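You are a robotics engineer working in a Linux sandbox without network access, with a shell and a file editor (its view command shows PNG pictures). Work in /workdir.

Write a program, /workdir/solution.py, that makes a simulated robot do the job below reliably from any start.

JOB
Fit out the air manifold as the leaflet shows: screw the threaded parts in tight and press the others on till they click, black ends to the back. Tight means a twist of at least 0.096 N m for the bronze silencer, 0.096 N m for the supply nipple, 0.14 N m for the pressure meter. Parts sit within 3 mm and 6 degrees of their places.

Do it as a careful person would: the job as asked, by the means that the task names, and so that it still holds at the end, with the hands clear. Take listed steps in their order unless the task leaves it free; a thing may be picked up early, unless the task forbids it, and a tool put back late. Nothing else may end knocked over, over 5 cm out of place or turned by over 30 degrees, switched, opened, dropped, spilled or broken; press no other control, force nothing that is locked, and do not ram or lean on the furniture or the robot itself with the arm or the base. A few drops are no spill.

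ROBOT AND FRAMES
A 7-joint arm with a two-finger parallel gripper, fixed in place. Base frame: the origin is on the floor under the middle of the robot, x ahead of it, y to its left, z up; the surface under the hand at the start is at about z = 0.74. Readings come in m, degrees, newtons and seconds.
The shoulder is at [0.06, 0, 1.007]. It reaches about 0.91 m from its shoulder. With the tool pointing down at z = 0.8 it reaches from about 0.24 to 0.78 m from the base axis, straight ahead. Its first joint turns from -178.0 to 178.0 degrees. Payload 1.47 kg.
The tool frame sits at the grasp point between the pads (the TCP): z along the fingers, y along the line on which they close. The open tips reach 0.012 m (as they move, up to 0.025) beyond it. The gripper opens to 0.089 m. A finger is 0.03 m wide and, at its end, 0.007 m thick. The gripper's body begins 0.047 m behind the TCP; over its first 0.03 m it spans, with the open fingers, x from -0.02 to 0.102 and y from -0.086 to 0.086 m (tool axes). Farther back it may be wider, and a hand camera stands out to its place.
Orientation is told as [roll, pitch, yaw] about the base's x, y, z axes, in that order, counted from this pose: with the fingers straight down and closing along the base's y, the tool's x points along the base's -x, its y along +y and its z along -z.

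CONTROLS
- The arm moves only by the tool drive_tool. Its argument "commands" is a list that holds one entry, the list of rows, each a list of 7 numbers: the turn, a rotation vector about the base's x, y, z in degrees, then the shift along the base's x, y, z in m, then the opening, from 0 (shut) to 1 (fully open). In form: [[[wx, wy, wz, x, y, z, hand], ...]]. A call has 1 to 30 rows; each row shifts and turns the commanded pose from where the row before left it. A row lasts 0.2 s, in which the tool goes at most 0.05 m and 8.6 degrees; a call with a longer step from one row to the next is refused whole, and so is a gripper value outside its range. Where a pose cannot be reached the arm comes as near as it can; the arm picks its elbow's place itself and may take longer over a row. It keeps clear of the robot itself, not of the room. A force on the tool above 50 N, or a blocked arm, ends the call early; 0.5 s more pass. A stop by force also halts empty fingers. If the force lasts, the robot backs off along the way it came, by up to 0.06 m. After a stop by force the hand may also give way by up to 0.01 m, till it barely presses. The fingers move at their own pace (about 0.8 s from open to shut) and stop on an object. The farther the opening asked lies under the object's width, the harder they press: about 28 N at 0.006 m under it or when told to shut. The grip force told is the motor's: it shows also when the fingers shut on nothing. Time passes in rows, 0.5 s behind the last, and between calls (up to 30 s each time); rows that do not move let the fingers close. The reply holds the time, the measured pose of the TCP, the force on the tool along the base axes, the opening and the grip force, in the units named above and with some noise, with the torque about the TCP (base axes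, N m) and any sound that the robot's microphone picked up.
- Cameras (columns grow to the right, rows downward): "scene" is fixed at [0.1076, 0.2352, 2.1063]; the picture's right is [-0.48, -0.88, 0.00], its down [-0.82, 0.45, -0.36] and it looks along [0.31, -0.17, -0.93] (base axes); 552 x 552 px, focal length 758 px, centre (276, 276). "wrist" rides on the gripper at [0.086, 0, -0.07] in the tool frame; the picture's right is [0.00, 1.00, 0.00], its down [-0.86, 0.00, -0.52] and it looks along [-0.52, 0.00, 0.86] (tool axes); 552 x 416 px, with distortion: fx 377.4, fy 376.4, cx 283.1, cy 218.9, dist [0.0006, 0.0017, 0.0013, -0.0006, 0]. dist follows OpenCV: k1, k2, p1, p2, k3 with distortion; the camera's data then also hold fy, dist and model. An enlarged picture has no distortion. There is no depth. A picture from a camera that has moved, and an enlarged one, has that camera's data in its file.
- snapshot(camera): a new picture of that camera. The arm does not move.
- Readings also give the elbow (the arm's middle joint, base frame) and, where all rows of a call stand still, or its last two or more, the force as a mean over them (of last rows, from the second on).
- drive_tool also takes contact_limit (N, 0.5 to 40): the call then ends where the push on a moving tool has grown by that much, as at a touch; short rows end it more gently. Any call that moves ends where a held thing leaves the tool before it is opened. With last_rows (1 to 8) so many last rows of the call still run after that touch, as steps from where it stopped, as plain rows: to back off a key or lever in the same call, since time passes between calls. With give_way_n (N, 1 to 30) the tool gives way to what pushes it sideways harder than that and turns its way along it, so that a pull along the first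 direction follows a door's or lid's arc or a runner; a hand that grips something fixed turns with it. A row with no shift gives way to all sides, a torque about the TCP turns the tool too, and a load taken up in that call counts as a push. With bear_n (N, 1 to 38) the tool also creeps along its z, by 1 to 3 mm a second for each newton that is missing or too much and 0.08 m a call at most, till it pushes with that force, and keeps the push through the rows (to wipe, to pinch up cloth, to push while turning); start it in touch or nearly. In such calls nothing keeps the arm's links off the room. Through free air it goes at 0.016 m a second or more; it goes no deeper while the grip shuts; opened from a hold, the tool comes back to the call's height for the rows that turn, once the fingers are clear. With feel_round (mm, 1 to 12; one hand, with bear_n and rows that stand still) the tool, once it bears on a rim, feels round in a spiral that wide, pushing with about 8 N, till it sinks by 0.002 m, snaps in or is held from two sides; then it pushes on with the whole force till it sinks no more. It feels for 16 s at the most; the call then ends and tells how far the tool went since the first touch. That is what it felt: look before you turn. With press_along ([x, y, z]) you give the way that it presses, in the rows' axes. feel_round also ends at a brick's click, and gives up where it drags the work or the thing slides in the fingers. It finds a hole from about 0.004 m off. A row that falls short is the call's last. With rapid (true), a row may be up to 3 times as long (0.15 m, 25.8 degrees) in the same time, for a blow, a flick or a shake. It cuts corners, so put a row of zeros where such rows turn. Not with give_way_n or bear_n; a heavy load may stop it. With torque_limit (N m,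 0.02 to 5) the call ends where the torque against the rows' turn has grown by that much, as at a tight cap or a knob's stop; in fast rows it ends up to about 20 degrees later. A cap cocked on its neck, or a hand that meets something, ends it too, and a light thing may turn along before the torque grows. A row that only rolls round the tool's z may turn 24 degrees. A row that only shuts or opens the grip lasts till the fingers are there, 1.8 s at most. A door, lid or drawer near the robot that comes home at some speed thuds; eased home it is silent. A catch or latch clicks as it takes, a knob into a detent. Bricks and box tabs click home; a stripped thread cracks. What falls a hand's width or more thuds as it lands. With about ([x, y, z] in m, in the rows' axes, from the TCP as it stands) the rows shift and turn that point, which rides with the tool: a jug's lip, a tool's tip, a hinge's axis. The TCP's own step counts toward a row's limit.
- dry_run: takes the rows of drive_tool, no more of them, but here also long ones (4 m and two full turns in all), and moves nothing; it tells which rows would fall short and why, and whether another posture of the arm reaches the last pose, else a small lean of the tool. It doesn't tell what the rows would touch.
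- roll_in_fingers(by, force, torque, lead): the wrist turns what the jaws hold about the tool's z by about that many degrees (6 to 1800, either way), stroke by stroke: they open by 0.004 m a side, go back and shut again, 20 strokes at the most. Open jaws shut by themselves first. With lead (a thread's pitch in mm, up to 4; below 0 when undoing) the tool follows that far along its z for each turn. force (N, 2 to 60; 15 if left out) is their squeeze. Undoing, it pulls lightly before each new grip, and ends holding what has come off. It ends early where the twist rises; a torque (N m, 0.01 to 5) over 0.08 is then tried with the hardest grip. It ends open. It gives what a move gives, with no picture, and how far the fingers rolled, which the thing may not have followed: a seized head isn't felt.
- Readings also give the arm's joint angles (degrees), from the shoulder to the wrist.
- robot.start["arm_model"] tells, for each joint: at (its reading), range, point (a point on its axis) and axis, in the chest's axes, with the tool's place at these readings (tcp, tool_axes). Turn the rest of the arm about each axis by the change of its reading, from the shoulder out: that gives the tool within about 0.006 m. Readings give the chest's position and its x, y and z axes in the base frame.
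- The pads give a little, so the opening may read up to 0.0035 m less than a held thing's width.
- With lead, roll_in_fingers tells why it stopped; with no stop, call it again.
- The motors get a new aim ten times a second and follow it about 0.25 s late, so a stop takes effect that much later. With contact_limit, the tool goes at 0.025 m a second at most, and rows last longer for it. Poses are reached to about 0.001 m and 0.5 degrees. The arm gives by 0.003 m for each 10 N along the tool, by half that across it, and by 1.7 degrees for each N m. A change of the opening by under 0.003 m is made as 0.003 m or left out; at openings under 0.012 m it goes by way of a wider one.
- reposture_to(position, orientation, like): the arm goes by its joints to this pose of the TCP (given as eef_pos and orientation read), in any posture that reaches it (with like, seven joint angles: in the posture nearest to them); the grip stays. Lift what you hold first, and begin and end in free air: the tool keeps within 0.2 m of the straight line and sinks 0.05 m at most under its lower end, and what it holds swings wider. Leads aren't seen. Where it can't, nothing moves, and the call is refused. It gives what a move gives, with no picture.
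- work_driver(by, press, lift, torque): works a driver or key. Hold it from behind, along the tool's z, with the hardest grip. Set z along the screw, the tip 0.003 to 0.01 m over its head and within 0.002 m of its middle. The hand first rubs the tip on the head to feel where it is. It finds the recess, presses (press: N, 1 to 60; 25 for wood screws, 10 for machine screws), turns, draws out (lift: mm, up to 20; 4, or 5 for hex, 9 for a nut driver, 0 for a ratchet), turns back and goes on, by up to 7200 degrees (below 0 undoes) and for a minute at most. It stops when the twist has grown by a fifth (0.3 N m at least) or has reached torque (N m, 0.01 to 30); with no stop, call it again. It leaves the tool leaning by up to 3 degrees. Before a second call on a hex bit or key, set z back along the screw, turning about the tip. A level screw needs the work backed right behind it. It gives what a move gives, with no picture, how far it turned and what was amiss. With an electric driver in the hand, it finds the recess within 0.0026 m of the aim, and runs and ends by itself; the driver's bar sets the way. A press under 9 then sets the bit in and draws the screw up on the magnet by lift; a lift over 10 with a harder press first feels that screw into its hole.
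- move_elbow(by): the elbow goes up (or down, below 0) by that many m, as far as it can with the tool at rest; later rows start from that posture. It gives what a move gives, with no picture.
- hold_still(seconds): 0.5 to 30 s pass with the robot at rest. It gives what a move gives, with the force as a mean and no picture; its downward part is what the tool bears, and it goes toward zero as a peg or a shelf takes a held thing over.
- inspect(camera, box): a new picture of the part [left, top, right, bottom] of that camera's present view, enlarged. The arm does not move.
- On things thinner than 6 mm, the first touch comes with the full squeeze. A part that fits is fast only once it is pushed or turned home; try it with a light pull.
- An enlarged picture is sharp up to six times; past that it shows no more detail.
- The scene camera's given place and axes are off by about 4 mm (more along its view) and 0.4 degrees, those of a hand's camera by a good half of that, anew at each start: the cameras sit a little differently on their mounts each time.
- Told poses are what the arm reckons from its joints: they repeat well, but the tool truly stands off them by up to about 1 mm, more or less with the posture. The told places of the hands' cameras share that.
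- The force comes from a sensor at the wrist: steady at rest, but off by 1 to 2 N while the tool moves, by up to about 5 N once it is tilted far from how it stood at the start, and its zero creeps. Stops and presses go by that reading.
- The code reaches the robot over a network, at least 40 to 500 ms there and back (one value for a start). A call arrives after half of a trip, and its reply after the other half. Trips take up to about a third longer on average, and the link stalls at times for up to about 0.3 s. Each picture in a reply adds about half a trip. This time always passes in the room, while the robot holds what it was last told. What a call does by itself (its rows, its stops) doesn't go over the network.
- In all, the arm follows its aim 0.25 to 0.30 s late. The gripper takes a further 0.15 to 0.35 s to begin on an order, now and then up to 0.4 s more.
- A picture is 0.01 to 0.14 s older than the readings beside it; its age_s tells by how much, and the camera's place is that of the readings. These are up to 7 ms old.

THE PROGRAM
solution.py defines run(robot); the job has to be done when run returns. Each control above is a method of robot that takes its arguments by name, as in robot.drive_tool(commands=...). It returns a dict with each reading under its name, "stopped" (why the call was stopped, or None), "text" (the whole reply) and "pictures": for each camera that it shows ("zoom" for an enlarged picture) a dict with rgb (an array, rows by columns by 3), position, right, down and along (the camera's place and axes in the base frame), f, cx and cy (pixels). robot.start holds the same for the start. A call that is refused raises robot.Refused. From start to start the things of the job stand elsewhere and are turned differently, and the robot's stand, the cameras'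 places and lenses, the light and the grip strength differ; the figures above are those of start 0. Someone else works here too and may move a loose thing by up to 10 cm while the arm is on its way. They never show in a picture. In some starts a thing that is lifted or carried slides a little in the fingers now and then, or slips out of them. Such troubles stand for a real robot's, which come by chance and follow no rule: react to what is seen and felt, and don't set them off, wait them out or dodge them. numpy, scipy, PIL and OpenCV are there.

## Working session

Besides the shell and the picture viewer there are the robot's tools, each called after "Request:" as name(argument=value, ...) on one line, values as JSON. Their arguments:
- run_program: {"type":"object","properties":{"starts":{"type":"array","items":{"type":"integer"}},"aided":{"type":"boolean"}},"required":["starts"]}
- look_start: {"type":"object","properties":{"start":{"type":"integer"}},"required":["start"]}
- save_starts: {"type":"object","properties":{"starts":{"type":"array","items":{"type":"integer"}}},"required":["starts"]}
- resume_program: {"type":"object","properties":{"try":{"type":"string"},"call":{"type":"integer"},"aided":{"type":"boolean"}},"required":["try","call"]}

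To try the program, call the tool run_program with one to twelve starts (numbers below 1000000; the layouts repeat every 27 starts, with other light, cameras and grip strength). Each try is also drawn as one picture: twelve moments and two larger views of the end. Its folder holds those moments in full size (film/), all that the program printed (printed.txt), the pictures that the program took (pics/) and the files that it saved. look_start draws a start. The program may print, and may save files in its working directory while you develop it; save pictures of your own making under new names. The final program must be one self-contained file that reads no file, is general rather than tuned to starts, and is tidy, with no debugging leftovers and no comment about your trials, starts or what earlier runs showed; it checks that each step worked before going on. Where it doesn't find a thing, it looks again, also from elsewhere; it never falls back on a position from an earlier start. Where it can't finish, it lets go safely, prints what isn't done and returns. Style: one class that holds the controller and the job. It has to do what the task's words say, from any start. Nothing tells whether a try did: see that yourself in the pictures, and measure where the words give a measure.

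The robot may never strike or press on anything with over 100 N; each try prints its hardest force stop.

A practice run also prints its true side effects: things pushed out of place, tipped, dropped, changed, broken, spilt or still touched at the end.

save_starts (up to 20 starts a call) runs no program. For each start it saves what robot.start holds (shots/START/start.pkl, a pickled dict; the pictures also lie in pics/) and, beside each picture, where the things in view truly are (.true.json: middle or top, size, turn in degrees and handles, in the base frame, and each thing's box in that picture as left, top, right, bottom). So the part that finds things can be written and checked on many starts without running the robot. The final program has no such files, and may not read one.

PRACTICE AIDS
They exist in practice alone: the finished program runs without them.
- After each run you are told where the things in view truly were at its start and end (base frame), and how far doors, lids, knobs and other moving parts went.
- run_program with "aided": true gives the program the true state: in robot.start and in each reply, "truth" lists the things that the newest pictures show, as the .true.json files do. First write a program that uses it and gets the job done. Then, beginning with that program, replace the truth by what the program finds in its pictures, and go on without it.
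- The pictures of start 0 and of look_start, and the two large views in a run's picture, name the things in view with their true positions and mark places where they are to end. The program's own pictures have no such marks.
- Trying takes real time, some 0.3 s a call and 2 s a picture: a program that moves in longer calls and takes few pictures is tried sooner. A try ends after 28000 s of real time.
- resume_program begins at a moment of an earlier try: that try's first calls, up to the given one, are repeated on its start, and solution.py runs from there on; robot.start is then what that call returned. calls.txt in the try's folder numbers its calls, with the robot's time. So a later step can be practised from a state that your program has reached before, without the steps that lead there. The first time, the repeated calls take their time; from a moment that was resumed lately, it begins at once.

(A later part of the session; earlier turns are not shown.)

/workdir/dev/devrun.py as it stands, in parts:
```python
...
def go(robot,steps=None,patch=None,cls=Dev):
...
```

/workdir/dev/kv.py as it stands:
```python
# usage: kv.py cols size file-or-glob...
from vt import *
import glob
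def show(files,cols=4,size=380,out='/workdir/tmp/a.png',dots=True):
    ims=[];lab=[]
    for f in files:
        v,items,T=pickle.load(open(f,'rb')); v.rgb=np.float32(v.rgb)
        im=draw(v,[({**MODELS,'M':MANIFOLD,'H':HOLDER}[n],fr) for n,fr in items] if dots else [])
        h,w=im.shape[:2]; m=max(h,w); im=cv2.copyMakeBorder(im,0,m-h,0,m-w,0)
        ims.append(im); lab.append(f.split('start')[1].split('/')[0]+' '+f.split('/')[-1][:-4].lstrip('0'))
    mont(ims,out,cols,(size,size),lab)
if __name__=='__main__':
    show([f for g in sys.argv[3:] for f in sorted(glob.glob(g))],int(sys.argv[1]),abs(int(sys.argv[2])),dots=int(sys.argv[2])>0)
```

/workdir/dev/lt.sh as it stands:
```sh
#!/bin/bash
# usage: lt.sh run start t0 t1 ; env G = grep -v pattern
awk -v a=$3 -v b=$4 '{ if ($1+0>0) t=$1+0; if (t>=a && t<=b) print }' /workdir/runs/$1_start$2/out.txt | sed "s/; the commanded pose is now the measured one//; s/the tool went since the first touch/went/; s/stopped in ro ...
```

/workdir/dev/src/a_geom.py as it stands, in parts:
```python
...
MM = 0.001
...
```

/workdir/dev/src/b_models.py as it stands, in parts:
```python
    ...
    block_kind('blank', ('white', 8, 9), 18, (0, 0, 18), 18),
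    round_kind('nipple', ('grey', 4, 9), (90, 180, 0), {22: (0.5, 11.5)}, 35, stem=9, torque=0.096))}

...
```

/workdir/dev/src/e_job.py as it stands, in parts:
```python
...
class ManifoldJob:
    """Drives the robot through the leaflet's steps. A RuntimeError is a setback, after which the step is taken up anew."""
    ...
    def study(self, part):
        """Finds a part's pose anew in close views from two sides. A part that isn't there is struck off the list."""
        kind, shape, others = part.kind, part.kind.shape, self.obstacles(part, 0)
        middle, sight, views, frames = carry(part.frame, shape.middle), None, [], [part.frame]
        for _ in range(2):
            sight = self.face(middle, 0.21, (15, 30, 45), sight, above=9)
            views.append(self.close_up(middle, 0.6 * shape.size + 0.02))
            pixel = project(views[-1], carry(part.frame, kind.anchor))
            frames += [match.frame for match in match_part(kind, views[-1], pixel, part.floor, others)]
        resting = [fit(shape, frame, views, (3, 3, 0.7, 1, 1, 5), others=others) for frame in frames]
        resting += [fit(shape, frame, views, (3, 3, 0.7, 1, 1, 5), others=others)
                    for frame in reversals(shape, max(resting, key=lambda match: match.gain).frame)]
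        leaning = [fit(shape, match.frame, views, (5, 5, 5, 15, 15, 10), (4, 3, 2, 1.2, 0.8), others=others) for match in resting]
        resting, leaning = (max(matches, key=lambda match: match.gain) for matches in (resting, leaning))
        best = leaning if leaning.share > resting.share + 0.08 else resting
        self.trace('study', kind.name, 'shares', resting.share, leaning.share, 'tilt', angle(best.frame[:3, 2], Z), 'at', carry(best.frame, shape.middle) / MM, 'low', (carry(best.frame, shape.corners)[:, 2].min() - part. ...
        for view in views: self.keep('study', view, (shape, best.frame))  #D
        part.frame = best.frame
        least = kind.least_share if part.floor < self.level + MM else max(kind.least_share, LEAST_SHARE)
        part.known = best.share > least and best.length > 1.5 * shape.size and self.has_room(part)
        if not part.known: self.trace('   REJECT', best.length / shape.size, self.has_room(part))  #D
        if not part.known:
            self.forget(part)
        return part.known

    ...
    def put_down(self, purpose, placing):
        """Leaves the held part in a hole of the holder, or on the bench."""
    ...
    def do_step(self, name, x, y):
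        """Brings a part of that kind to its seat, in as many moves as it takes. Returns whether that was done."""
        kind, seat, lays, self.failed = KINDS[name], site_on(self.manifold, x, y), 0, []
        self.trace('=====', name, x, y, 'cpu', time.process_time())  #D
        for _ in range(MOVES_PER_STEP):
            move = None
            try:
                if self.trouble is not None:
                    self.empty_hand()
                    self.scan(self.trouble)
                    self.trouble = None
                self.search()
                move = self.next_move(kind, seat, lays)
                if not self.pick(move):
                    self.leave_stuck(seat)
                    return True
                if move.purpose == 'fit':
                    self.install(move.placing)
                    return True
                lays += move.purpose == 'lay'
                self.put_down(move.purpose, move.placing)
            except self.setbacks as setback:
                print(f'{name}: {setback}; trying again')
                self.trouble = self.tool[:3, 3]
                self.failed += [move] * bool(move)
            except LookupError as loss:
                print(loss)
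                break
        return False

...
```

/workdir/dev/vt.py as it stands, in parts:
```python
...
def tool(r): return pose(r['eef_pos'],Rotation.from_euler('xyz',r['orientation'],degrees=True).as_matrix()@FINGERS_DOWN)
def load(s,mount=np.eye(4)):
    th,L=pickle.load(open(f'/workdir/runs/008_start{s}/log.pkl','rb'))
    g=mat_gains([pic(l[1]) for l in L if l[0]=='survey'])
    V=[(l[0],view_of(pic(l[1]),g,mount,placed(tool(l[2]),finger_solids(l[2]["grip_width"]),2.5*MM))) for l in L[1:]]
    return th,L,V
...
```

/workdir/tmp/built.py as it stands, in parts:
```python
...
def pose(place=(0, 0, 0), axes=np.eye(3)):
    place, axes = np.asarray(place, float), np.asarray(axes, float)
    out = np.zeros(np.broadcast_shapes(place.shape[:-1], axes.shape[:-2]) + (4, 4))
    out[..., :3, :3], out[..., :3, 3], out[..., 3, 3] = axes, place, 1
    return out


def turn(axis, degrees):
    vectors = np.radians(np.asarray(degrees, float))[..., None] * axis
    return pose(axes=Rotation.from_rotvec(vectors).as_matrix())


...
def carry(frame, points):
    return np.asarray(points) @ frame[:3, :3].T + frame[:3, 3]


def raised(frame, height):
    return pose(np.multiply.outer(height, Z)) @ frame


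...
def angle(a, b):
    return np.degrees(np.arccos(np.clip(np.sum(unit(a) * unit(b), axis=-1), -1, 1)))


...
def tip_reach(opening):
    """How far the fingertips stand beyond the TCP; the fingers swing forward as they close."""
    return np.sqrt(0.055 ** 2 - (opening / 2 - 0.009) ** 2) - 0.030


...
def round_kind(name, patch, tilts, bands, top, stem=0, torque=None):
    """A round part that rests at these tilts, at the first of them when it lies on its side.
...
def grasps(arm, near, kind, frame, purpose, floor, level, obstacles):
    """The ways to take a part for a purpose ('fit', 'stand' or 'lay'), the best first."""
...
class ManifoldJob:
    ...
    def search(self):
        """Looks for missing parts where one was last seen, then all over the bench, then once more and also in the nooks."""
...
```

```bash
cd /workdir; cat dev/src/a_geom.py | sed -n 1,214p; cat dev/devrun.py; cat tmp/stub.py
```

```text
"""Fits out the air manifold: finds each part, stands it up if it lies, and screws or presses it home."""
from types import SimpleNamespace as Record

import cv2
import numpy as np
from scipy.sparse import csr_matrix
from scipy.spatial import cKDTree
from scipy.spatial.transform import Rotation

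MM = 0.001
X, Y, Z = np.eye(3)
FINGERS_DOWN = np.diag([-1.0, 1.0, -1.0])
FULL_OPENING = 0.0889
CAMERA_PLACE = np.array([0.086, 0.0, -0.07])
CAMERA_AXES = np.array([[0.0, 1.0, 0.0], [-0.8548, 0.0, -0.5189], [-0.5189, 0.0, 0.8548]]).T


# ---------------------------------------------------------------- poses (4 x 4, also stacked)

def unit(v):
    return v / np.linalg.norm(v, axis=-1, keepdims=True).clip(1e-9)


def pose(place=(0, 0, 0), axes=np.eye(3)):
    place, axes = np.asarray(place, float), np.asarray(axes, float)
    out = np.zeros(np.broadcast_shapes(place.shape[:-1], axes.shape[:-2]) + (4, 4))
    out[..., :3, :3], out[..., :3, 3], out[..., 3, 3] = axes, place, 1
    return out


def turn(axis, degrees):
    vectors = np.radians(np.asarray(degrees, float))[..., None] * axis
    return pose(axes=Rotation.from_rotvec(vectors).as_matrix())


def inverse(frame):
    axes = np.swapaxes(frame[..., :3, :3], -1, -2)
    return pose(-(axes @ frame[..., :3, 3:])[..., 0], axes)


def carry(frame, points):
    return np.asarray(points) @ frame[:3, :3].T + frame[:3, 3]


def raised(frame, height):
    return pose(np.multiply.outer(height, Z)) @ frame


def turn_between(first, second):
    """The rotation vector, in degrees about the base's axes, that leads from one pose to another."""
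    return Rotation.from_matrix(second[:3, :3] @ first[:3, :3].T).as_rotvec(degrees=True)


def angle(a, b):
    return np.degrees(np.arccos(np.clip(np.sum(unit(a) * unit(b), axis=-1), -1, 1)))


def axes_along(z, y):
    z = unit(z)
    x = unit(np.cross(y, z))
    return np.stack([x, np.cross(z, x), z], axis=-1)


def nudge(step):
    """A small motion given as three shifts and three turns in radians."""
    step = np.asarray(step)
    return pose(step[..., :3], Rotation.from_rotvec(step[..., 3:]).as_matrix())


# ---------------------------------------------------------------- solids
# A solid is a prism: its frame, and three half sizes plus a radius that rounds it about its z.

def box(x0, x1, y0, y1, z0, z1):
    low, high = np.array([x0, y0, z0]) * MM, np.array([x1, y1, z1]) * MM
    return pose((low + high) / 2)[None], np.append(np.abs(high - low) / 2, 0)[None]


def rod(diameter, z0, z1, x=0, y=0):
    return pose(np.array([x, y, (z0 + z1) / 2]) * MM)[None], np.array([[0, 0, z1 - z0, diameter]]) * MM / 2


def joined(solids):
    frames, sizes = zip(*solids)
    return np.concatenate(frames, axis=-3), np.concatenate(sizes)


def placed(frame, solids, margin=0.0):
    sizes = solids[1]
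    round_ = sizes[:, 3:] > 0
    return frame[..., None, :, :] @ solids[0], sizes + margin * np.where(round_, [0, 0, 1, 1], [1, 1, 1, 0])


def extent(axes, sizes, directions):
    local = directions @ axes
    return (np.abs(local) @ sizes[..., :3, None])[..., 0] + sizes[..., 3:] * np.hypot(local[..., 0], local[..., 1])


def clearance(moving, fixed, enough=0.02):
    """For each of many placings of the moving solids, their least distance to the fixed ones."""
    (frames, sizes), (fixed_frames, fixed_sizes) = moving, fixed
    frames = frames.reshape((-1,) + frames.shape[-3:])
    half, fixed_half = (s[:, :3] + s[:, 3:] * [1, 1, 0] for s in (sizes, fixed_sizes))
    offsets = frames[:, :, None, :3, 3] - fixed_frames[:, :3, 3]
    local = np.einsum('nkmi,mij->nkmj', offsets, fixed_frames[:, :3, :3], optimize=True)
    outside = local - local.clip(-fixed_half, fixed_half)
    near = np.linalg.norm(outside, axis=-1) < np.linalg.norm(half, axis=1)[:, None] + enough
    n, k, m = np.nonzero(near)
    a, b, offset = frames[n, k, :3, :3], fixed_frames[m, :3, :3], offsets[n, k, m]
    rows_a, rows_b = a.transpose(0, 2, 1), b.transpose(0, 2, 1)
    radial = [offset - r[:, 2] * np.sum(offset * r[:, 2], axis=1, keepdims=True) for r in (rows_a, rows_b)]
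    directions = unit(np.concatenate([rows_a, rows_b, np.cross(rows_a[:, :, None], rows_b[:, None]).reshape(-1, 9, 3),
                                      np.stack(radial + [(b @ outside[n, k, m, :, None])[..., 0]], axis=1)], axis=1))
    gaps = (np.abs(directions @ offset[..., None])[..., 0]
            - extent(a, sizes[k], directions) - extent(b, fixed_sizes[m], directions))
    gaps[np.linalg.norm(directions, axis=-1) < 0.5] = -1
    least = np.full(len(frames), enough)
    np.minimum.at(least, n, gaps.max(axis=1))
    return least


def tip_reach(opening):
    """How far the fingertips stand beyond the TCP; the fingers swing forward as they close."""
    return np.sqrt(0.055 ** 2 - (opening / 2 - 0.009) ** 2) - 0.030


def finger_solids(opening, closing_to=None):
    """The fingers and their linkage, with the room that they sweep in closing."""
    inner = opening if closing_to is None else closing_to
    y0, y1, tip = inner / 2 / MM, opening / 2 / MM, tip_reach(inner) / MM
    return joined(solid for s in (1, -1) for solid in (
        box(-15.5, 15.5, s * y0, s * (y1 + 7), tip - 43, tip),
        box(-9, 9, s * y1, s * (y1 + 14.5), tip - 43, tip - 9.5),
        box(-13, 13, s * y1, s * (y1 + 24), tip - 60, tip - 39),
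        box(-11, 11, s * y1, s * (y1 + 42), -100, tip - 54)))


PALM = joined([box(-23, 23, -56, 56, -80, -45), box(-41, 41, -58, 58, -152, -72), box(-62, -35, -26, 26, -140, -82),
               box(68, 118, -20, 20, -108, -56), box(35, 90, -10, 10, -135, -85), rod(104, -320, -150)])


# ---------------------------------------------------------------- the arm

def arm_from(start):
    """The arm's axes in the base frame, and a table of postures that seeds the inverse kinematics."""
    model = start['arm_model']
    chest = pose(start['chest position'], np.transpose(start['chest axes']))
    axes = unit(np.array(model['axis']) @ chest[:3, :3].T)
    low, high = np.radians(model['range']).T
    low, high = np.maximum(low + 0.17, np.radians([-120, -80, -180, 34, -180, -75, -180])), high - 0.17
    high[[0, 3, 5]] = np.radians([120, 150, 120])
    arm = Record(zero=np.radians(model['at']), low=low, high=high, axes=axes, points=carry(chest, model['point']),
                 cross=np.array([np.cross(np.eye(3), axis) for axis in axes]),
                 tool=chest @ pose(model['tcp'], Rotation.from_matrix(np.transpose(model['tool_axes'])).as_matrix()))
    postures = np.random.default_rng(0).uniform(low, high, (200000, 7)) * [0.8, 1, 0.1, 1, 1, 1, 1]
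    tools = np.concatenate([forward(arm, chunk)[0] for chunk in np.split(postures, 20)])
    useful = (tools[:, 2, 2] < 0.2) & (tools[:, 0, 3] > 0.1) & (np.abs(tools[:, 2, 3] - 0.95) < 0.35)
    arm.postures, arm.tree = postures[useful], cKDTree(pose_key(tools[useful]))
    return arm


def pose_key(tools):
    return np.hstack([tools[:, :3, 3], 0.15 * tools[:, :3, 1], 0.3 * tools[:, :3, 2]])


def forward(arm, postures):
    """The tool's pose, and a point and the axis of every joint, for each posture."""
    count = len(postures)
    axes, shift = np.tile(np.eye(3), (count, 1, 1)), np.zeros((count, 3))
    points, directions = np.empty((2, count, 7, 3))
    change = (postures - arm.zero)[:, :, None, None]
    turns = np.eye(3) + np.sin(change) * arm.cross + (1 - np.cos(change)) * (arm.cross @ arm.cross)
    for j in range(7):
        points[:, j], directions[:, j] = axes @ arm.points[j] + shift, axes @ arm.axes[j]
        axes = axes @ turns[:, j]
        shift = points[:, j] - axes @ arm.points[j]
    return pose(shift, axes) @ arm.tool, points, directions


def follow(arm, goals, postures, rounds=10, relax=0):
    """Postures near the given ones that reach the goals, and whether they do.

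    The first `relax` rounds also draw the elbow up and the joints away from their stops."""
    for step in range(rounds):
        tools, points, directions = forward(arm, postures)
        twist = np.cross(tools[:, :3, :3], goals[:, :3, :3], axis=1).sum(axis=2) / 2
        error = np.hstack([goals[:, :3, 3] - tools[:, :3, 3], 0.25 * twist])[..., None]
        columns = np.concatenate([np.cross(directions, tools[:, None, :3, 3] - points), 0.25 * directions], axis=2)
        rows = columns.transpose(0, 2, 1)
        drift = np.zeros_like(postures)
        if step < relax:
            drift -= 0.4 * (postures - postures.clip(arm.low + 0.25, arm.high - 0.25))
            drift[:, 2] -= 0.3 * postures[:, 2]
        damping = (1e-3 if step < relax else 3e-5) * np.eye(6)
        change = (columns @ np.linalg.solve(rows @ columns + damping, error - rows @ drift[..., None]))[..., 0] + drift
        change *= np.minimum(1, 0.5 / np.abs(change).max(axis=1, keepdims=True).clip(1e-9))
        postures = (postures + change).clip(arm.low, arm.high)
    facing = np.sum(tools[:, :3, :3] * goals[:, :3, :3], axis=(1, 2)) > 2
    return postures, facing & (np.linalg.norm(error[..., 0], axis=1) < 0.0004)


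def strain(arm, postures):
    """How awkward postures are: elbow swung aside, joints near their stops, arm stretched or wrist straight."""
    near_stop = np.abs(postures - postures.clip(arm.low + 0.3, arm.high - 0.3)).sum(axis=1)
    return (0.6 * np.abs(postures[:, 2]) + 3 * near_stop + 0.15 * np.abs(postures[:, 4]) + 2 * (1 - postures[:, 3]).clip(0)
            + 4 * (0.45 - np.abs(postures[:, 5])).clip(0) + 0.5 * (postures[:, 5] < 0))


def link_solids(arm, postures):
    """The upper arm, the forearm and the wrist's housing."""
    _, points, directions = forward(arm, postures)
    frames = [pose((points[:, a] + points[:, b]) / 2, axes_along(points[:, b] - points[:, a], directions[:, 3]))
              for a, b in ((1, 3), (3, 5))]
    frames.append(pose(points[:, 5], axes_along(directions[:, 5], directions[:, 4])))
    return np.stack(frames, axis=1), np.array([[0, 0, 0.2, 0.1], [0, 0, 0.175, 0.09], [0, 0, 0.095, 0.06]])
import sys,os; sys.path.insert(0,'/workdir/dev/src')
import e_job
from e_job import *
import traceback
class Dev(ManifoldJob):
    n=0
    def keep(self,tag,view,*items):
        self.n+=1; os.makedirs('k',exist_ok=True)
        t=self.reply['t']
        pickle.dump((Record(**{**vars(view),'rgb':np.uint8(view.rgb.clip(0,255)+.5)}),[([k for k,v in {**MODELS,'M':MANIFOLD,'H':HOLDER}.items() if v is s][0],f) for s,f in items],self.tool),open(f'k/{t:07.1f}_{self.n:03d}_{tag}.pkl','wb'))
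def go(robot,steps=None,patch=None,cls=Dev):
    sys.stdout=open('out.txt','w',buffering=1)
    s=int(__import__('re').findall(r'start(\d+)',os.getcwd())[-1])
    job=cls(robot); job.number=s
    if patch: patch(job,s)
    if steps is not None: job.steps=[STEPS[i] for i in (steps(s) if callable(steps) else steps)]
    try: job.run()
    except Exception: traceback.print_exc(file=sys.stdout)
    job.trace('END cpu',time.process_time())
def resumed(robot,number,done,steps):
    """for resume_program: `done` are the steps already fitted"""
    class R:
        def __getattr__(s,n): return getattr(robot,n)
    first=pickle.load(open(f'/workdir/shots/{number}/start.pkl','rb'))
    r=R(); r.start={**first,**{k:v for k,v in robot.start.items() if k not in ('pictures','arm_model','chest position','chest axes')}}
    class D(Dev):
        def survey(self):
            self.opening=self.width
            self.back_off()
            super().survey()
            for i in done:
                n,x,y=STEPS[i]; self.fitted.append(Record(kind=KINDS[n],frame=site_on(self.manifold,x,y),floor=0,known=True))
            names=[n for i,(n,_,_) in enumerate(STEPS) if i not in done]; keep=[]
            for p in self.loose:
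                if p.kind.name in names and self.has_room(p): names.remove(p.kind.name); keep.append(p)
            self.loose=keep
    go(r,steps,cls=D)
import sys; sys.path.insert(0,'/workdir/dev')
import devrun
def run(robot):
    devrun.go(robot)
```

```bash
cd /workdir/dev; cp -r src src_old7; cat > t12.py <<'E'
# offline: stand grasps for a lying nipple at a handy spot, for several bands
from t6 import *
import e_job,d_plan,b_models
class Rb:
    Refused=KeyError
    start=pickle.load(open('/workdir/shots/6/start.pkl','rb'))
job=e_job.ManifoldJob(Rb())
for bands in ({22:(0.5,11.5)},{12:(12.5,33.5)},{12:(18,34)},{12:(20,33)}):
  kind=round_kind('nipple', ('grey', 4, 9), (90, 180, 0), bands, 35, stem=9, torque=0.096); kind.grips=kind.grips[:1]
  for tilt,low in ((90,0),(91.2,0),(91,-.9),(89,0.5)):
    fr=turn(Z,-40+180)@turn(Y,tilt)@turn(Z,30); fr=pose([.48,-.40,.74-(carry(fr,kind.shape.corners)[:,2].min())+low*MM])@fr
    G=grasps(job.arm,job.posture,kind,fr,'stand',.74,.74,NOTHING)
    print(bands,tilt,low,len(G),[(round(g.cost,1),round(angle(g.tool[:3,2],-Z)),(carry(g.hand,tip_reach(g.width)*Z)/MM).round().tolist()) for g in G[:4]])
E
python3 t12.py; python3 - <<'E'
import json,glob
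f=glob.glob('/workdir/shots/6/pics/*scene.true.json')[0]
for t in json.load(open(f)):
    if 'nipple' in str(t): print(t)
E
```

```text
{22: (0.5, 11.5)} 90 0 0 []
{22: (0.5, 11.5)} 91.2 0 0 []
{22: (0.5, 11.5)} 91 -0.9 0 []
{22: (0.5, 11.5)} 89 0.5 0 []
{12: (12.5, 33.5)} 90 0 6 [(np.float64(4.4), 59, [-4.0, 2.0, 19.0]), (np.float64(4.8), 53, [-3.0, 2.0, 21.0]), (np.float64(4.8), 59, [-4.0, 2.0, 19.0]), (np.float64(5.1), 45, [-2.0, 1.0, 23.0])]
{12: (12.5, 33.5)} 91.2 0 4 [(np.float64(4.4), 53, [-4.0, 2.0, 19.0]), (np.float64(4.5), 59, [-4.0, 2.0, 19.0]), (np.float64(4.7), 53, [-4.0, 2.0, 19.0]), (np.float64(4.8), 59, [-4.0, 2.0, 19.0])]
{12: (12.5, 33.5)} 91 -0.9 4 [(np.float64(4.6), 59, [-5.0, 3.0, 17.0]), (np.float64(4.8), 53, [-4.0, 3.0, 20.0]), (np.float64(5.0), 59, [-5.0, 3.0, 17.0]), (np.float64(5.2), 53, [-4.0, 3.0, 20.0])]
{12: (12.5, 33.5)} 89 0.5 10 [(np.float64(3.9), 59, [-3.0, 2.0, 18.0]), (np.float64(4.3), 59, [-3.0, 2.0, 18.0]), (np.float64(4.3), 53, [-3.0, 1.0, 20.0]), (np.float64(4.6), 45, [-2.0, 1.0, 22.0])]
{12: (18, 34)} 90 0 10 [(np.float64(3.3), 59, [-4.0, 2.0, 18.0]), (np.float64(3.7), 59, [-4.0, 2.0, 18.0]), (np.float64(4.1), 53, [-3.0, 2.0, 21.0]), (np.float64(4.5), 53, [-3.0, 2.0, 21.0])]
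{12: (18, 34)} 91.2 0 10 [(np.float64(3.6), 59, [-4.0, 2.0, 19.0]), (np.float64(3.9), 59, [-4.0, 2.0, 19.0]), (np.float64(4.3), 53, [-4.0, 2.0, 22.0]), (np.float64(4.7), 53, [-4.0, 2.0, 22.0])]
{12: (18, 34)} 91 -0.9 6 [(np.float64(4.0), 59, [-5.0, 3.0, 16.0]), (np.float64(4.3), 53, [-4.0, 3.0, 19.0]), (np.float64(4.4), 45, [-3.0, 2.0, 21.0]), (np.float64(4.4), 59, [-5.0, 3.0, 16.0])]
{12: (18, 34)} 89 0.5 14 [(np.float64(3.5), 53, [-3.0, 2.0, 20.0]), (np.float64(3.8), 59, [-3.0, 2.0, 21.0]), (np.float64(3.8), 53, [-3.0, 2.0, 20.0]), (np.float64(4.1), 45, [-2.0, 1.0, 22.0])]
{12: (20, 33)} 90 0 10 [(np.float64(2.9), 53, [-3.0, 2.0, 18.0]), (np.float64(3.1), 59, [-4.0, 2.0, 19.0]), (np.float64(3.2), 53, [-3.0, 2.0, 18.0]), (np.float64(3.4), 59, [-4.0, 2.0, 19.0])]
{12: (20, 33)} 91.2 0 6 [(np.float64(3.1), 53, [-4.0, 2.0, 19.0]), (np.float64(3.4), 59, [-4.0, 2.0, 19.0]), (np.float64(3.5), 53, [-4.0, 2.0, 19.0]), (np.float64(3.7), 59, [-4.0, 2.0, 19.0])]
{12: (20, 33)} 91 -0.9 6 [(np.float64(3.4), 59, [-5.0, 3.0, 17.0]), (np.float64(3.8), 59, [-5.0, 3.0, 17.0]), (np.float64(3.9), 53, [-4.0, 3.0, 20.0]), (np.float64(4.3), 53, [-4.0, 3.0, 20.0])]
{12: (20, 33)} 89 0.5 14 [(np.float64(2.2), 59, [-3.0, 2.0, 17.0]), (np.float64(2.6), 59, [-3.0, 2.0, 17.0]), (np.float64(3.4), 53, [-3.0, 2.0, 21.0]), (np.float64(3.8), 53, [-3.0, 2.0, 21.0])]
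```

```bash
cd /workdir; for k in fitting stopper silencer meter cap red green blue blank; do echo -n "$k: "; for r in 028 029; do grep -c "plan $k lay" runs/${r}_start*/out.txt | sed 's/.*://' | tr '\n' ' '; echo -n ' | '; done; echo; done
cd dev; python3 - <<'E'
from t6 import *
import e_job,d_plan,b_models
class Rb:
    Refused=KeyError
    start=pickle.load(open('/workdir/shots/6/start.pkl','rb'))
job=e_job.ManifoldJob(Rb())
for n in ('fitting','stopper','silencer','meter','cap'):
  kind=KINDS[n]; t0=97 if n=='silencer' else 90
  for tilt,low in ((0,0),(1.5,0),(1,-.9),(-1.5,0.5),(3,-1.5)):
    fr=turn(Z,-40+180)@turn(Y,t0+tilt)@turn(Z,30); fr=pose([.48,-.40,.74-(carry(fr,kind.shape.corners)[:,2].min())+low*MM])@fr
    G=grasps(job.arm,job.posture,kind,fr,'stand',.74,.74,NOTHING)
    print(n,tilt,low,len(G),[(float(round(g.cost,1)),round(angle(g.tool[:3,2],-Z))) for g in G[:6]])
E
```

```text
fitting: 4 2 3 2 2 3 3 2 2 3 3 2  | 0 3 2 3 1 2 2 2 2 1 2 0  | 
stopper: 3 1 2 0 0 1 1 0 1 1 0 0  | 0 0 0 1 1 1 1 1 1 0 1 0  | 
silencer: 2 2 10 1 2 1 4 2 2 3 1 3  | 1 2 1 3 1 3 1 2 2 1 2 1  | 
meter: 1 0 0 0 0 1 0 0 0 0 0 0  | 0 0 0 0 0 0 0 0 0 0 0 1  | 
cap: 0 0 0 0 0 0 0 0 0 0 0 0  | 0 0 0 0 0 0 0 0 0 0 0 0  | 
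red: 0 1 0 1 0 0 0 1 1 0 1 0  | 0 0 1 0 1 1 1 1 1 1 1 1  | 
green: 1 0 0 0 1 1 1 0 0 1 0 1  | 1 1 1 0 0 0 1 1 1 0 0 1  | 
blue: 1 1 2 1 0 1 0 1 0 1 0 0  | 0 0 1 0 0 0 1 0 0 0 0 0  | 
blank: 0 0 0 0 0 0 0 0 0 0 0 0  | 0 0 0 0 0 0 0 0 0 0 0 0  | 
fitting 0 0 4 [(5.1, 59), (5.5, 59), (5.7, 53), (6.1, 53)]
fitting 1.5 0 4 [(5.4, 59), (5.7, 59), (5.8, 53), (6.2, 53)]
fitting 1 -0.9 2 [(5.5, 59), (5.9, 59)]
fitting -1.5 0.5 4 [(4.9, 59), (5.2, 59), (5.4, 53), (5.7, 53)]
fitting 3 -1.5 0 []
stopper 0 0 4 [(5.0, 59), (5.3, 59), (5.6, 53), (5.9, 53)]
stopper 1.5 0 4 [(5.2, 59), (5.6, 59), (5.7, 53), (6.0, 53)]
stopper 1 -0.9 2 [(5.5, 59), (5.8, 59)]
stopper -1.5 0.5 6 [(4.7, 59), (5.0, 59), (5.2, 53), (5.6, 53), (5.7, 45), (6.1, 45)]
stopper 3 -1.5 2 [(5.8, 59), (6.2, 59)]
silencer 0 0 6 [(4.6, 59), (4.9, 53), (5.0, 59), (5.1, 45), (5.3, 53), (5.5, 45)]
silencer 1.5 0 6 [(4.6, 59), (4.9, 53), (5.0, 59), (5.2, 45), (5.2, 53), (5.5, 45)]
silencer 1 -0.9 2 [(5.3, 59), (5.6, 59)]
silencer -1.5 0.5 6 [(4.0, 59), (4.2, 53), (4.3, 59), (4.4, 45), (4.6, 53), (4.8, 45)]
silencer 3 -1.5 0 []
meter 0 0 16 [(1.7, 45), (1.7, 53), (1.8, 59), (2.0, 25), (2.1, 45), (2.1, 53)]
meter 1.5 0 16 [(1.7, 45), (1.7, 53), (1.7, 59), (2.0, 25), (2.1, 45), (2.1, 53)]
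meter 1 -0.9 16 [(1.7, 45), (1.7, 53), (1.8, 59), (2.0, 25), (2.1, 45), (2.1, 53)]
meter -1.5 0.5 16 [(1.7, 45), (1.7, 53), (1.7, 59), (2.0, 25), (2.1, 45), (2.1, 53)]
meter 3 -1.5 12 [(1.7, 45), (1.8, 53), (1.8, 59), (2.1, 45), (2.1, 53), (2.2, 59)]
cap 0 0 16 [(2.3, 25), (2.4, 25), (2.7, 25), (2.8, 25), (3.6, 59), (3.6, 53)]
cap 1.5 0 16 [(2.3, 25), (2.4, 25), (2.6, 25), (2.8, 25), (3.7, 59), (3.7, 53)]
cap 1 -0.9 16 [(2.9, 25), (3.0, 25), (3.2, 25), (3.3, 25), (3.7, 59), (4.0, 53)]
cap -1.5 0.5 16 [(2.2, 25), (2.3, 25), (2.6, 25), (2.7, 25), (3.4, 59), (3.5, 53)]
cap 3 -1.5 12 [(3.9, 59), (4.0, 53), (4.1, 64), (4.3, 45), (4.3, 59), (4.3, 35)]
```

```bash
cd /workdir; grep -E "=====|silencer" runs/028_start56/out.txt | head -50 | cut -c1-150; for f in runs/02[489]_start*/out.txt; do awk -v f=$f '/=====/{if(n>=3)print f,name,n; n=0; name=$3} /plan .* lay/{n++} END{if(n>=3)print f,name,n}' $f; done
```

```text
   43.0 ===== meter -30 122 cpu 11.8
  209.7 ===== silencer 37 -110 cpu 16.38
  218.0 study silencer shares 0.64 0.65 tilt 96.47 at [550.27, -609.9, 749.22] low -0.14
  218.0 plan silencer lay  w 45.0 theta 90.0 lean 25.77 costs 4.52 3.2 early 0.0
  251.7 study silencer shares 0.86 0.85 tilt 96.96 at [355.56, -523.55, 750.09] low 0.75
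  251.7 plan silencer stand  w 16.0 theta 32.96 lean 64.0 costs 3.38 2.83 early 0.0
  294.4 plan silencer fit  w 22.0 theta 0.02 lean 0.15 costs 2.28 0.24 early 0.0
  435.7 ===== silencer -37 -110 cpu 22.04
  444.6 study silencer shares 0.6 0.62 tilt 97.14 at [438.09, -429.57, 749.16] low -0.23
  444.6 plan silencer lay  w 22.0 theta 97.14 lean 0.0 costs 0.1 3.84 early 0.0
  473.8 study silencer shares 0.58 0.77 tilt 96.14 at [440.14, -440.46, 745.91] low -3.59
  473.8 plan silencer lay  w 22.0 theta 96.14 lean 0.0 costs 0.29 3.81 early 0.0
  503.8 study silencer shares 0.77 0.78 tilt 96.82 at [441.66, -440.46, 747.58] low -1.77
  503.8 plan silencer lay  w 22.0 theta 96.82 lean 0.0 costs 0.28 3.8 early 0.0
  534.0 study silencer shares 0.63 0.78 tilt 96.31 at [440.43, -441.13, 746.36] low -3.11
  534.0 plan silencer lay  w 22.0 theta 96.31 lean 0.0 costs 0.29 3.81 early 0.0
  564.3 study silencer shares 0.77 0.78 tilt 96.22 at [441.73, -440.5, 746.95] low -2.42
  564.3 plan silencer lay  w 22.0 theta 96.22 lean 0.0 costs 0.28 3.77 early 0.0
  594.5 study silencer shares 0.78 0.79 tilt 96.41 at [441.01, -440.36, 746.8] low -2.57
  594.5 plan silencer lay  w 22.0 theta 96.41 lean 0.0 costs 0.28 3.77 early 0.0
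  624.9 study silencer shares 0.78 0.78 tilt 96.57 at [441.83, -441.0, 747.63] low -1.73
  624.9 plan silencer lay  w 22.0 theta 96.57 lean 0.0 costs 0.28 3.77 early 0.0
  655.0 study silencer shares 0.79 0.78 tilt 96.7 at [440.63, -440.81, 747.31] low -2.05
  655.0 plan silencer lay  w 22.0 theta 96.7 lean 0.0 costs 0.28 3.77 early 0.0
  684.8 study silencer shares 0.77 0.78 tilt 95.9 at [440.79, -440.26, 747.37] low -2.01
  684.8 plan silencer lay  w 22.0 theta 95.9 lean 0.0 costs 0.28 3.77 early 0.0
silencer: the silencer slipped out of the fingers; trying again
  705.8    new silencer [490.52, -442.9, 750.56] 3.58
  712.6 study silencer shares 0.93 0.94 tilt 97.03 at [478.58, -438.7, 749.8] low 0.44
  712.6 plan silencer stand  w 16.0 theta 38.03 lean 59.0 costs 3.33 2.85 early 0.0
  749.7 plan silencer fit  w 22.0 theta 0.03 lean 0.14 costs 2.33 0.3 early 0.0
  873.6 ===== nipple 0 -141 cpu 37.78
 1152.9 ===== cap 34 120 cpu 43.91
 1197.0 ===== red 20 63 cpu 45.76
 1286.5 ===== green 20 21 cpu 49.42
 1379.6 ===== blue 20 -21 cpu 53.98
 1533.4 ===== blank 20 -63 cpu 61.09
 1616.9 ===== fitting -38 63 cpu 64.45
 1722.4 ===== fitting -38 21 cpu 67.36
 1857.7 ===== fitting -38 -21 cpu 70.75
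 1986.7 ===== stopper -38 -63 cpu 73.73
runs/028_start54/out.txt stopper 3
runs/028_start56/out.txt silencer 9
runs/028_start58/out.txt nipple 5
runs/028_start60/out.txt silencer 3
runs/029_start47/out.txt nipple 13
runs/029_start58/out.txt nipple 5
runs/029_start67/out.txt nipple 16
runs/029_start69/out.txt nipple 12
runs/029_start70/out.txt nipple 5
runs/029_start71/out.txt nipple 7
```

```bash
cd /workdir; dev/lt.sh 028 56 435 570; ls runs/028_start56/k | grep -E "^00(47|50|53)" ; cd dev; python3 kv.py 4 380 '/workdir/runs/028_start56/k/004[67]*study.pkl' '/workdir/runs/028_start56/k/00[45][09]*study.pkl' '/workdir/runs/028_start56/k/007[01]*study.pkl'
```

```text
 435.7 proud 0.93 [-0.09,0.26,-0.2]
 435.7 ===== silencer -37 -110 cpu 22.04
 444.6 study silencer shares 0.6 0.62 tilt 97.14 at [438.09,-429.57,749.16] low -0.23
 444.6 plan silencer lay w 22.0 theta 97.14 lean 0.0 costs 0.1 3.84 early 0.0
 449.3 hover share 1.0 shift [-0.1,0.23,-0.08] [-0.02,0.08,0.15]
 453.1 down [0.41,-0.19,-0.46] False [0.0,0.3,0.0]
 454.6 grip 22.1 [0.2,0.4,0.3]
 463.9 bench True [0.83,-0.25,-0.24] [0.0,-0.1,0.1]
 473.8 study silencer shares 0.58 0.77 tilt 96.14 at [440.14,-440.46,745.91] low -3.59
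 473.8 plan silencer lay w 22.0 theta 96.14 lean 0.0 costs 0.29 3.81 early 0.0
 479.5 hover share 0.96 shift [-0.87,0.12,0.28] [-0.02,0.33,-0.08]
 483.3 down [-0.5,0.48,-0.37] False [0.0,0.3,0.2]
 484.6 grip 22.1 [-0.2,0.5,0.2]
 494.0 bench True [-0.07,-0.39,-2.82] [-0.2,0.2,0.2]
 503.8 study silencer shares 0.77 0.78 tilt 96.82 at [441.66,-440.46,747.58] low -1.77
 503.8 plan silencer lay w 22.0 theta 96.82 lean 0.0 costs 0.28 3.8 early 0.0
 509.6 hover share 0.99 shift [-0.56,0.32,0.27] [0.03,0.2,-0.08]
 513.3 down [0.24,-0.43,-0.51] False [-0.2,0.2,-0.3]
 514.8 grip 22.1 [-0.1,0.5,-0.4]
 523.9 bench True [-0.08,-0.7,-1.3] [0.0,0.3,0.1]
 534.0 study silencer shares 0.63 0.78 tilt 96.31 at [440.43,-441.13,746.36] low -3.11
 534.0 plan silencer lay w 22.0 theta 96.31 lean 0.0 costs 0.29 3.81 early 0.0
 539.8 hover share 0.96 shift [-1.45,-0.34,0.38] [-0.03,0.28,-0.36]
 543.5 down [0.21,0.07,-0.33] False [-0.4,0.3,0.0]
 545.0 grip 22.1 [-0.1,0.2,0.2]
 554.3 bench True [-0.05,-0.27,-2.47] [-0.1,0.8,0.4]
 564.3 study silencer shares 0.77 0.78 tilt 96.22 at [441.73,-440.5,746.95] low -2.42
 564.3 plan silencer lay w 22.0 theta 96.22 lean 0.0 costs 0.28 3.77 early 0.0
00473.8_022_study.pkl
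00473.8_023_study.pkl
00479.5_024_hover.pkl
00503.8_025_study.pkl
00503.8_026_study.pkl
00509.6_027_hover.pkl
00534.0_028_study.pkl
00534.0_029_study.pkl
00539.8_030_hover.pkl
```

View /workdir/tmp/a.png

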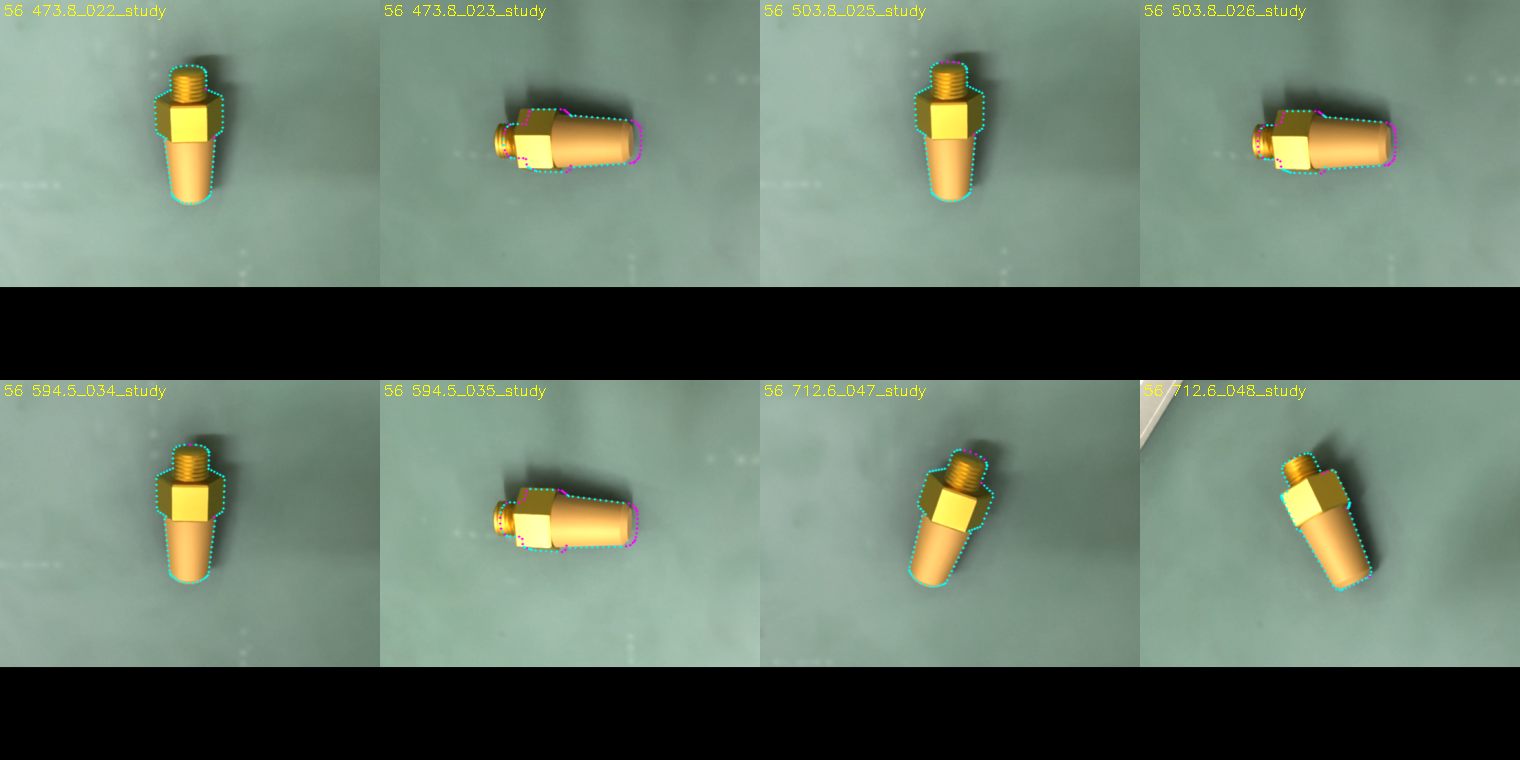

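```bash
cd /workdir; python3 - <<'E'
import glob,re,numpy as np
for f in sorted(glob.glob('runs/02[489]_start*/out.txt')):
    T=open(f).read()
    L=[float(m[2]) for m in re.finditer(r'study \w+ .* tilt (\S+) .* low (\S+)',T) if float(m[1])>45]
    B=[float(m[1]) for m in re.finditer(r'bench True \[.*, (\S+)\] \[',T)]
    m=re.search(r'fixtures (\S+) (\S+) .*mount (.*)',T)
    print(f[5:16],np.percentile(L,[0,25,50,75,100]).round(1),'bench',np.round(np.percentile(B,[0,50,100]),1),m[1],m[3])
E
sed -n '/^def fit/,/^def [a-z_]*(/p' dev/src/c_vision.py
```

```text
024_start30 [-1.  -0.5 -0.4 -0.3 -0. ] bench [-2.2 -0.7  0.1] 0.93 [1.7, -0.13, -2.08]
024_start31 [-0.7 -0.5 -0.2 -0.   0.2] bench [-2.3 -0.4  0.2] 0.86 [-0.53, -0.79, 3.57]
024_start32 [-1.9 -0.6 -0.4 -0.2  0.1] bench [-1.9 -0.5  0.1] 0.89 [-1.82, -0.33, -0.46]
024_start33 [-1.4 -0.9 -0.6 -0.4  0.3] bench [-1.5 -0.6  0.6] 0.94 [2.21, 0.61, 0.97]
024_start34 [-0.9 -0.2  0.1  0.3  0.7] bench [-1.3 -0.6  0.4] 0.93 [-2.32, -0.56, 3.57]
024_start35 [-0.6  0.   0.2  0.3  0.8] bench [-1.6 -0.3  0.6] 0.94 [0.15, -3.88, -0.38]
024_start38 [-0.8 -0.6 -0.5 -0.4 -0.1] bench [-1.2 -0.4  0.7] 0.93 [-2.03, -1.18, 1.79]
024_start45 [-0.7 -0.3  0.1  0.4  1.3] bench [-2.5  0.   6.6] 0.95 [-0.55, 1.56, 4.14]
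024_start46 [-0.8 -0.5 -0.3 -0.2 -0.1] bench [-2.  -0.2  0.4] 0.9 [0.74, -0.58, 3.12]
024_start47 [-0.7 -0.5 -0.1  0.1  0.3] bench [-1.4 -0.2  3.7] 0.88 [-1.02, -1.56, -1.69]
024_start48 [-0.8 -0.6 -0.5 -0.2  0.2] bench [-2.1 -0.4  0.6] 0.92 [-0.91, -0.1, 0.68]
024_start49 [-1.1 -0.7 -0.5 -0.2 -0.1] bench [-1.5 -0.6  9.5] 0.9 [0.26, -0.39, -0.82]
028_start54 [-2.7 -0.9 -0.1  0.5  1.8] bench [-1.7 -0.5  1.8] 0.93 [1.57, 4.01, -2.47]
028_start55 [-0.2  0.1  0.2  0.5  0.9] bench [-1.1  0.3  1.6] 0.92 [1.2, -0.12, 1.01]
028_start56 [-3.6 -1.7 -0.5  0.3  1.3] bench [-2.8 -0.4  8.1] 0.88 [0.38, -1.55, 0.21]
028_start57 [-0.6 -0.   0.2  0.4  1. ] bench [-2.3 -0.1  2.5] 0.89 [-1.18, 0.38, -1.69]
028_start58 [-1.4 -0.5 -0.2 -0.   0.4] bench [-2.5 -0.9  1.4] 0.9 [-1.64, -1.89, -2.23]
028_start59 [-0.9 -0.5 -0.3 -0.   0.7] bench [-1.3 -0.3  1.6] 0.93 [-0.15, -1.71, -1.5]
028_start60 [-1.4 -0.4 -0.   0.4  0.9] bench [-0.9 -0.1 17.4] 0.93 [-0.99, -1.04, 1.83]
028_start61 [-2.1 -1.  -0.8 -0.3  0.7] bench [-2.  -0.6  0. ] 0.92 [-1.99, -1.54, -0.78]
028_start62 [-1.  -0.3  0.2  0.5  1.6] bench [-0.6  0.   1. ] 0.94 [-1.3, -0.5, 0.43]
028_start63 [-0.8 -0.2 -0.   0.1  0.4] bench [-1.5 -0.   1.4] 0.92 [-2.12, 0.01, 1.82]
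028_start64 [-0.9 -0.4  0.2  0.6  0.9] bench [-2.  -0.   0.8] 0.9 [-0.89, -0.37, 2.94]
028_start65 [-1.1 -0.6 -0.1 -0.   0.3] bench [-1.5 -0.5  0. ] 0.94 [2.17, -1.17, 1.94]
029_start47 [-1.  -0.6 -0.5 -0.3  0.4] bench [-1.9 -0.2  0.6] 0.88 [-1.09, -1.29, -1.93]
029_start58 [-0.9 -0.6 -0.5 -0.2  0.2] bench [-2.  -0.5  0.1] 0.89 [-2.14, -1.04, -2.62]
029_start61 [-2.  -1.4 -1.  -0.7  0.1] bench [-2.7 -1.1 -0.7] 0.92 [-0.92, -1.73, -1.07]
029_start66 [-1.2 -0.8 -0.6 -0.4 -0.2] bench [-1.7 -0.7 -0.2] 0.93 [-1.08, -1.49, 0.17]
029_start67 [-0.3 -0.   0.1  0.3  0.7] bench [-2.   0.2  0.8] 0.94 [2.15, 0.48, 0.84]
029_start68 [-1.8 -1.2 -0.9 -0.5  0.1] bench [-1.9 -0.6  2.2] 0.93 [0.64, 0.75, 1.45]
029_start69 [-1.6 -0.9 -0.6 -0.2  6.6] bench [-1.4 -0.4  0.3] 0.93 [0.28, 1.76, 2.97]
029_start70 [-1.5 -0.3 -0.   0.1  0.7] bench [-2.   0.   1.4] 0.9 [1.11, 1.87, 2.2]
029_start71 [-1.1 -0.5 -0.   0.3  0.8] bench [-2.2 -0.3  1.4] 0.94 [0.32, -1.11, -2.11]
029_start72 [-1.  -0.7 -0.5 -0.2 -0.1] bench [-1.2 -0.3  0.5] 0.84 [-0.77, 0.67, 3.23]
029_start73 [-0.7 -0.4 -0.3 -0.1 -0. ] bench [-1.2 -0.2  0.9] 0.88 [-0.13, -3.18, -1.67]
029_start74 [-3.8 -0.   0.6  1.2  1.9] bench [-0.5  0.8  3.8] 0.92 [-1.06, 0.04, 0.38]
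def fit(shape, frame, views, spread, reaches=(3, 2, 1.2, 0.8), axes=np.eye(3), others=None, calibrate=False):
    """Moves a model till its outline lies on the pictures' edges.

    `spread` tells how far it may be off along and about the given axes (mm, degrees). With `calibrate` the
    camera's mount is corrected as well. Returns the pose, the share and the length of the outline that is
    confirmed, that length less a charge for the rest, and the mount's correction."""
    units = np.repeat([MM, np.radians(1)], 3)
    prior = (np.append(spread, np.repeat([3, 0.4], 3) if calibrate else np.full(6, 1e-4)) * np.tile(units, 2)) ** -2.0
    total, mount, length, whole = np.zeros(12), np.eye(4), 0.0, 1e-9
    for reach in reaches:
        centre, rows, found = carry(frame, shape.middle), [], []
        for view in views:
            view = Record(**{**vars(view), 'frame': view.frame @ mount})
            edges = find_edges(shape, frame, view, reach * MM, others)
            if edges:
                found.append(edges)
                rows.append(np.hstack([edges.out @ axes, np.cross(edges.points - centre, edges.out) @ axes,
                                       -edges.out @ view.frame[:3, :3], np.zeros_like(edges.out)]))
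                rows[-1][:, 9:] = -np.cross(edges.points - view.frame[:3, 3], edges.out) @ view.frame[:3, :3]
        if not found:
            break
        rows = np.concatenate(rows)
        offsets, pitch, merit, lengths = (np.concatenate([getattr(edges, name) for edges in found])
                                          for name in ('offsets', 'pitch', 'merit', 'lengths'))
        weights = merit / (pitch + 0.1 * MM) ** 2 * min(1, 30 * len(found) / len(rows))
        step = np.zeros(12)
        for scale in (4, 2.5, 1.5, 1.5):
            robust = weights / (1 + ((offsets - rows @ step) / (scale * pitch)) ** 2) ** 2
            step = np.linalg.solve(rows.T @ (rows * robust[:, None]) + np.diag(prior),
                                   rows.T @ (robust * offsets) - prior * total)
        total += step
        about = pose(centre, axes)
        frame, mount = about @ nudge(step[:6]) @ inverse(about) @ frame, mount @ nudge(step[6:])
        confirmed = ramp(merit, 0.1, 0.5) * ramp(np.abs(offsets - rows @ step) / np.maximum(pitch, 0.25 * MM), 3, 1.5)
        length, whole = confirmed @ lengths, lengths.sum()
    return Record(frame=frame, share=length / whole, length=length, gain=length - 0.35 * whole, mount=mount)


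def guesses(shape, frames, view, slack, count=3):
```

```bash
cd /workdir/dev; python3 - <<'E'
import re
p='src/b_models.py'; s=open(p).read()
s=s.replace("(90, 180, 0), {22: (0.5, 11.5)}, 35, stem=9","(90, 180, 0), {22: (0.5, 11.5), 12: (19, 33)}, 35, stem=9"); open(p,'w').write(s)
p='src/e_job.py'; s=open(p).read()
old="""        part.frame = best.frame
        least = kind"""
new="""        sunk = part.floor - carry(best.frame, shape.corners)[:, 2].min()
        part.frame = raised(best.frame, sunk if best.frame[2, 2] < 0.9 and 0 < sunk < 5 * MM else 0)
        least = kind"""
assert old in s; s=s.replace(old,new)
old="""                lays += move.purpose == 'lay'
                self.put_down(move.purpose, move.placing)
"""
new="""                lays += move.purpose == 'lay'
                self.put_down(move.purpose, move.placing)
                if move.purpose == 'lay' and lays > 1:
                    self.failed.append(move)
"""
assert old in s; s=s.replace(old,new)
open(p,'w').write(s)
E
cat > /workdir/solution.py <<'E'
import sys; sys.path.insert(0,'/workdir/dev')
import devrun
def run(robot):
    devrun.go(robot,[3])
E
```

```text
(no output)
```

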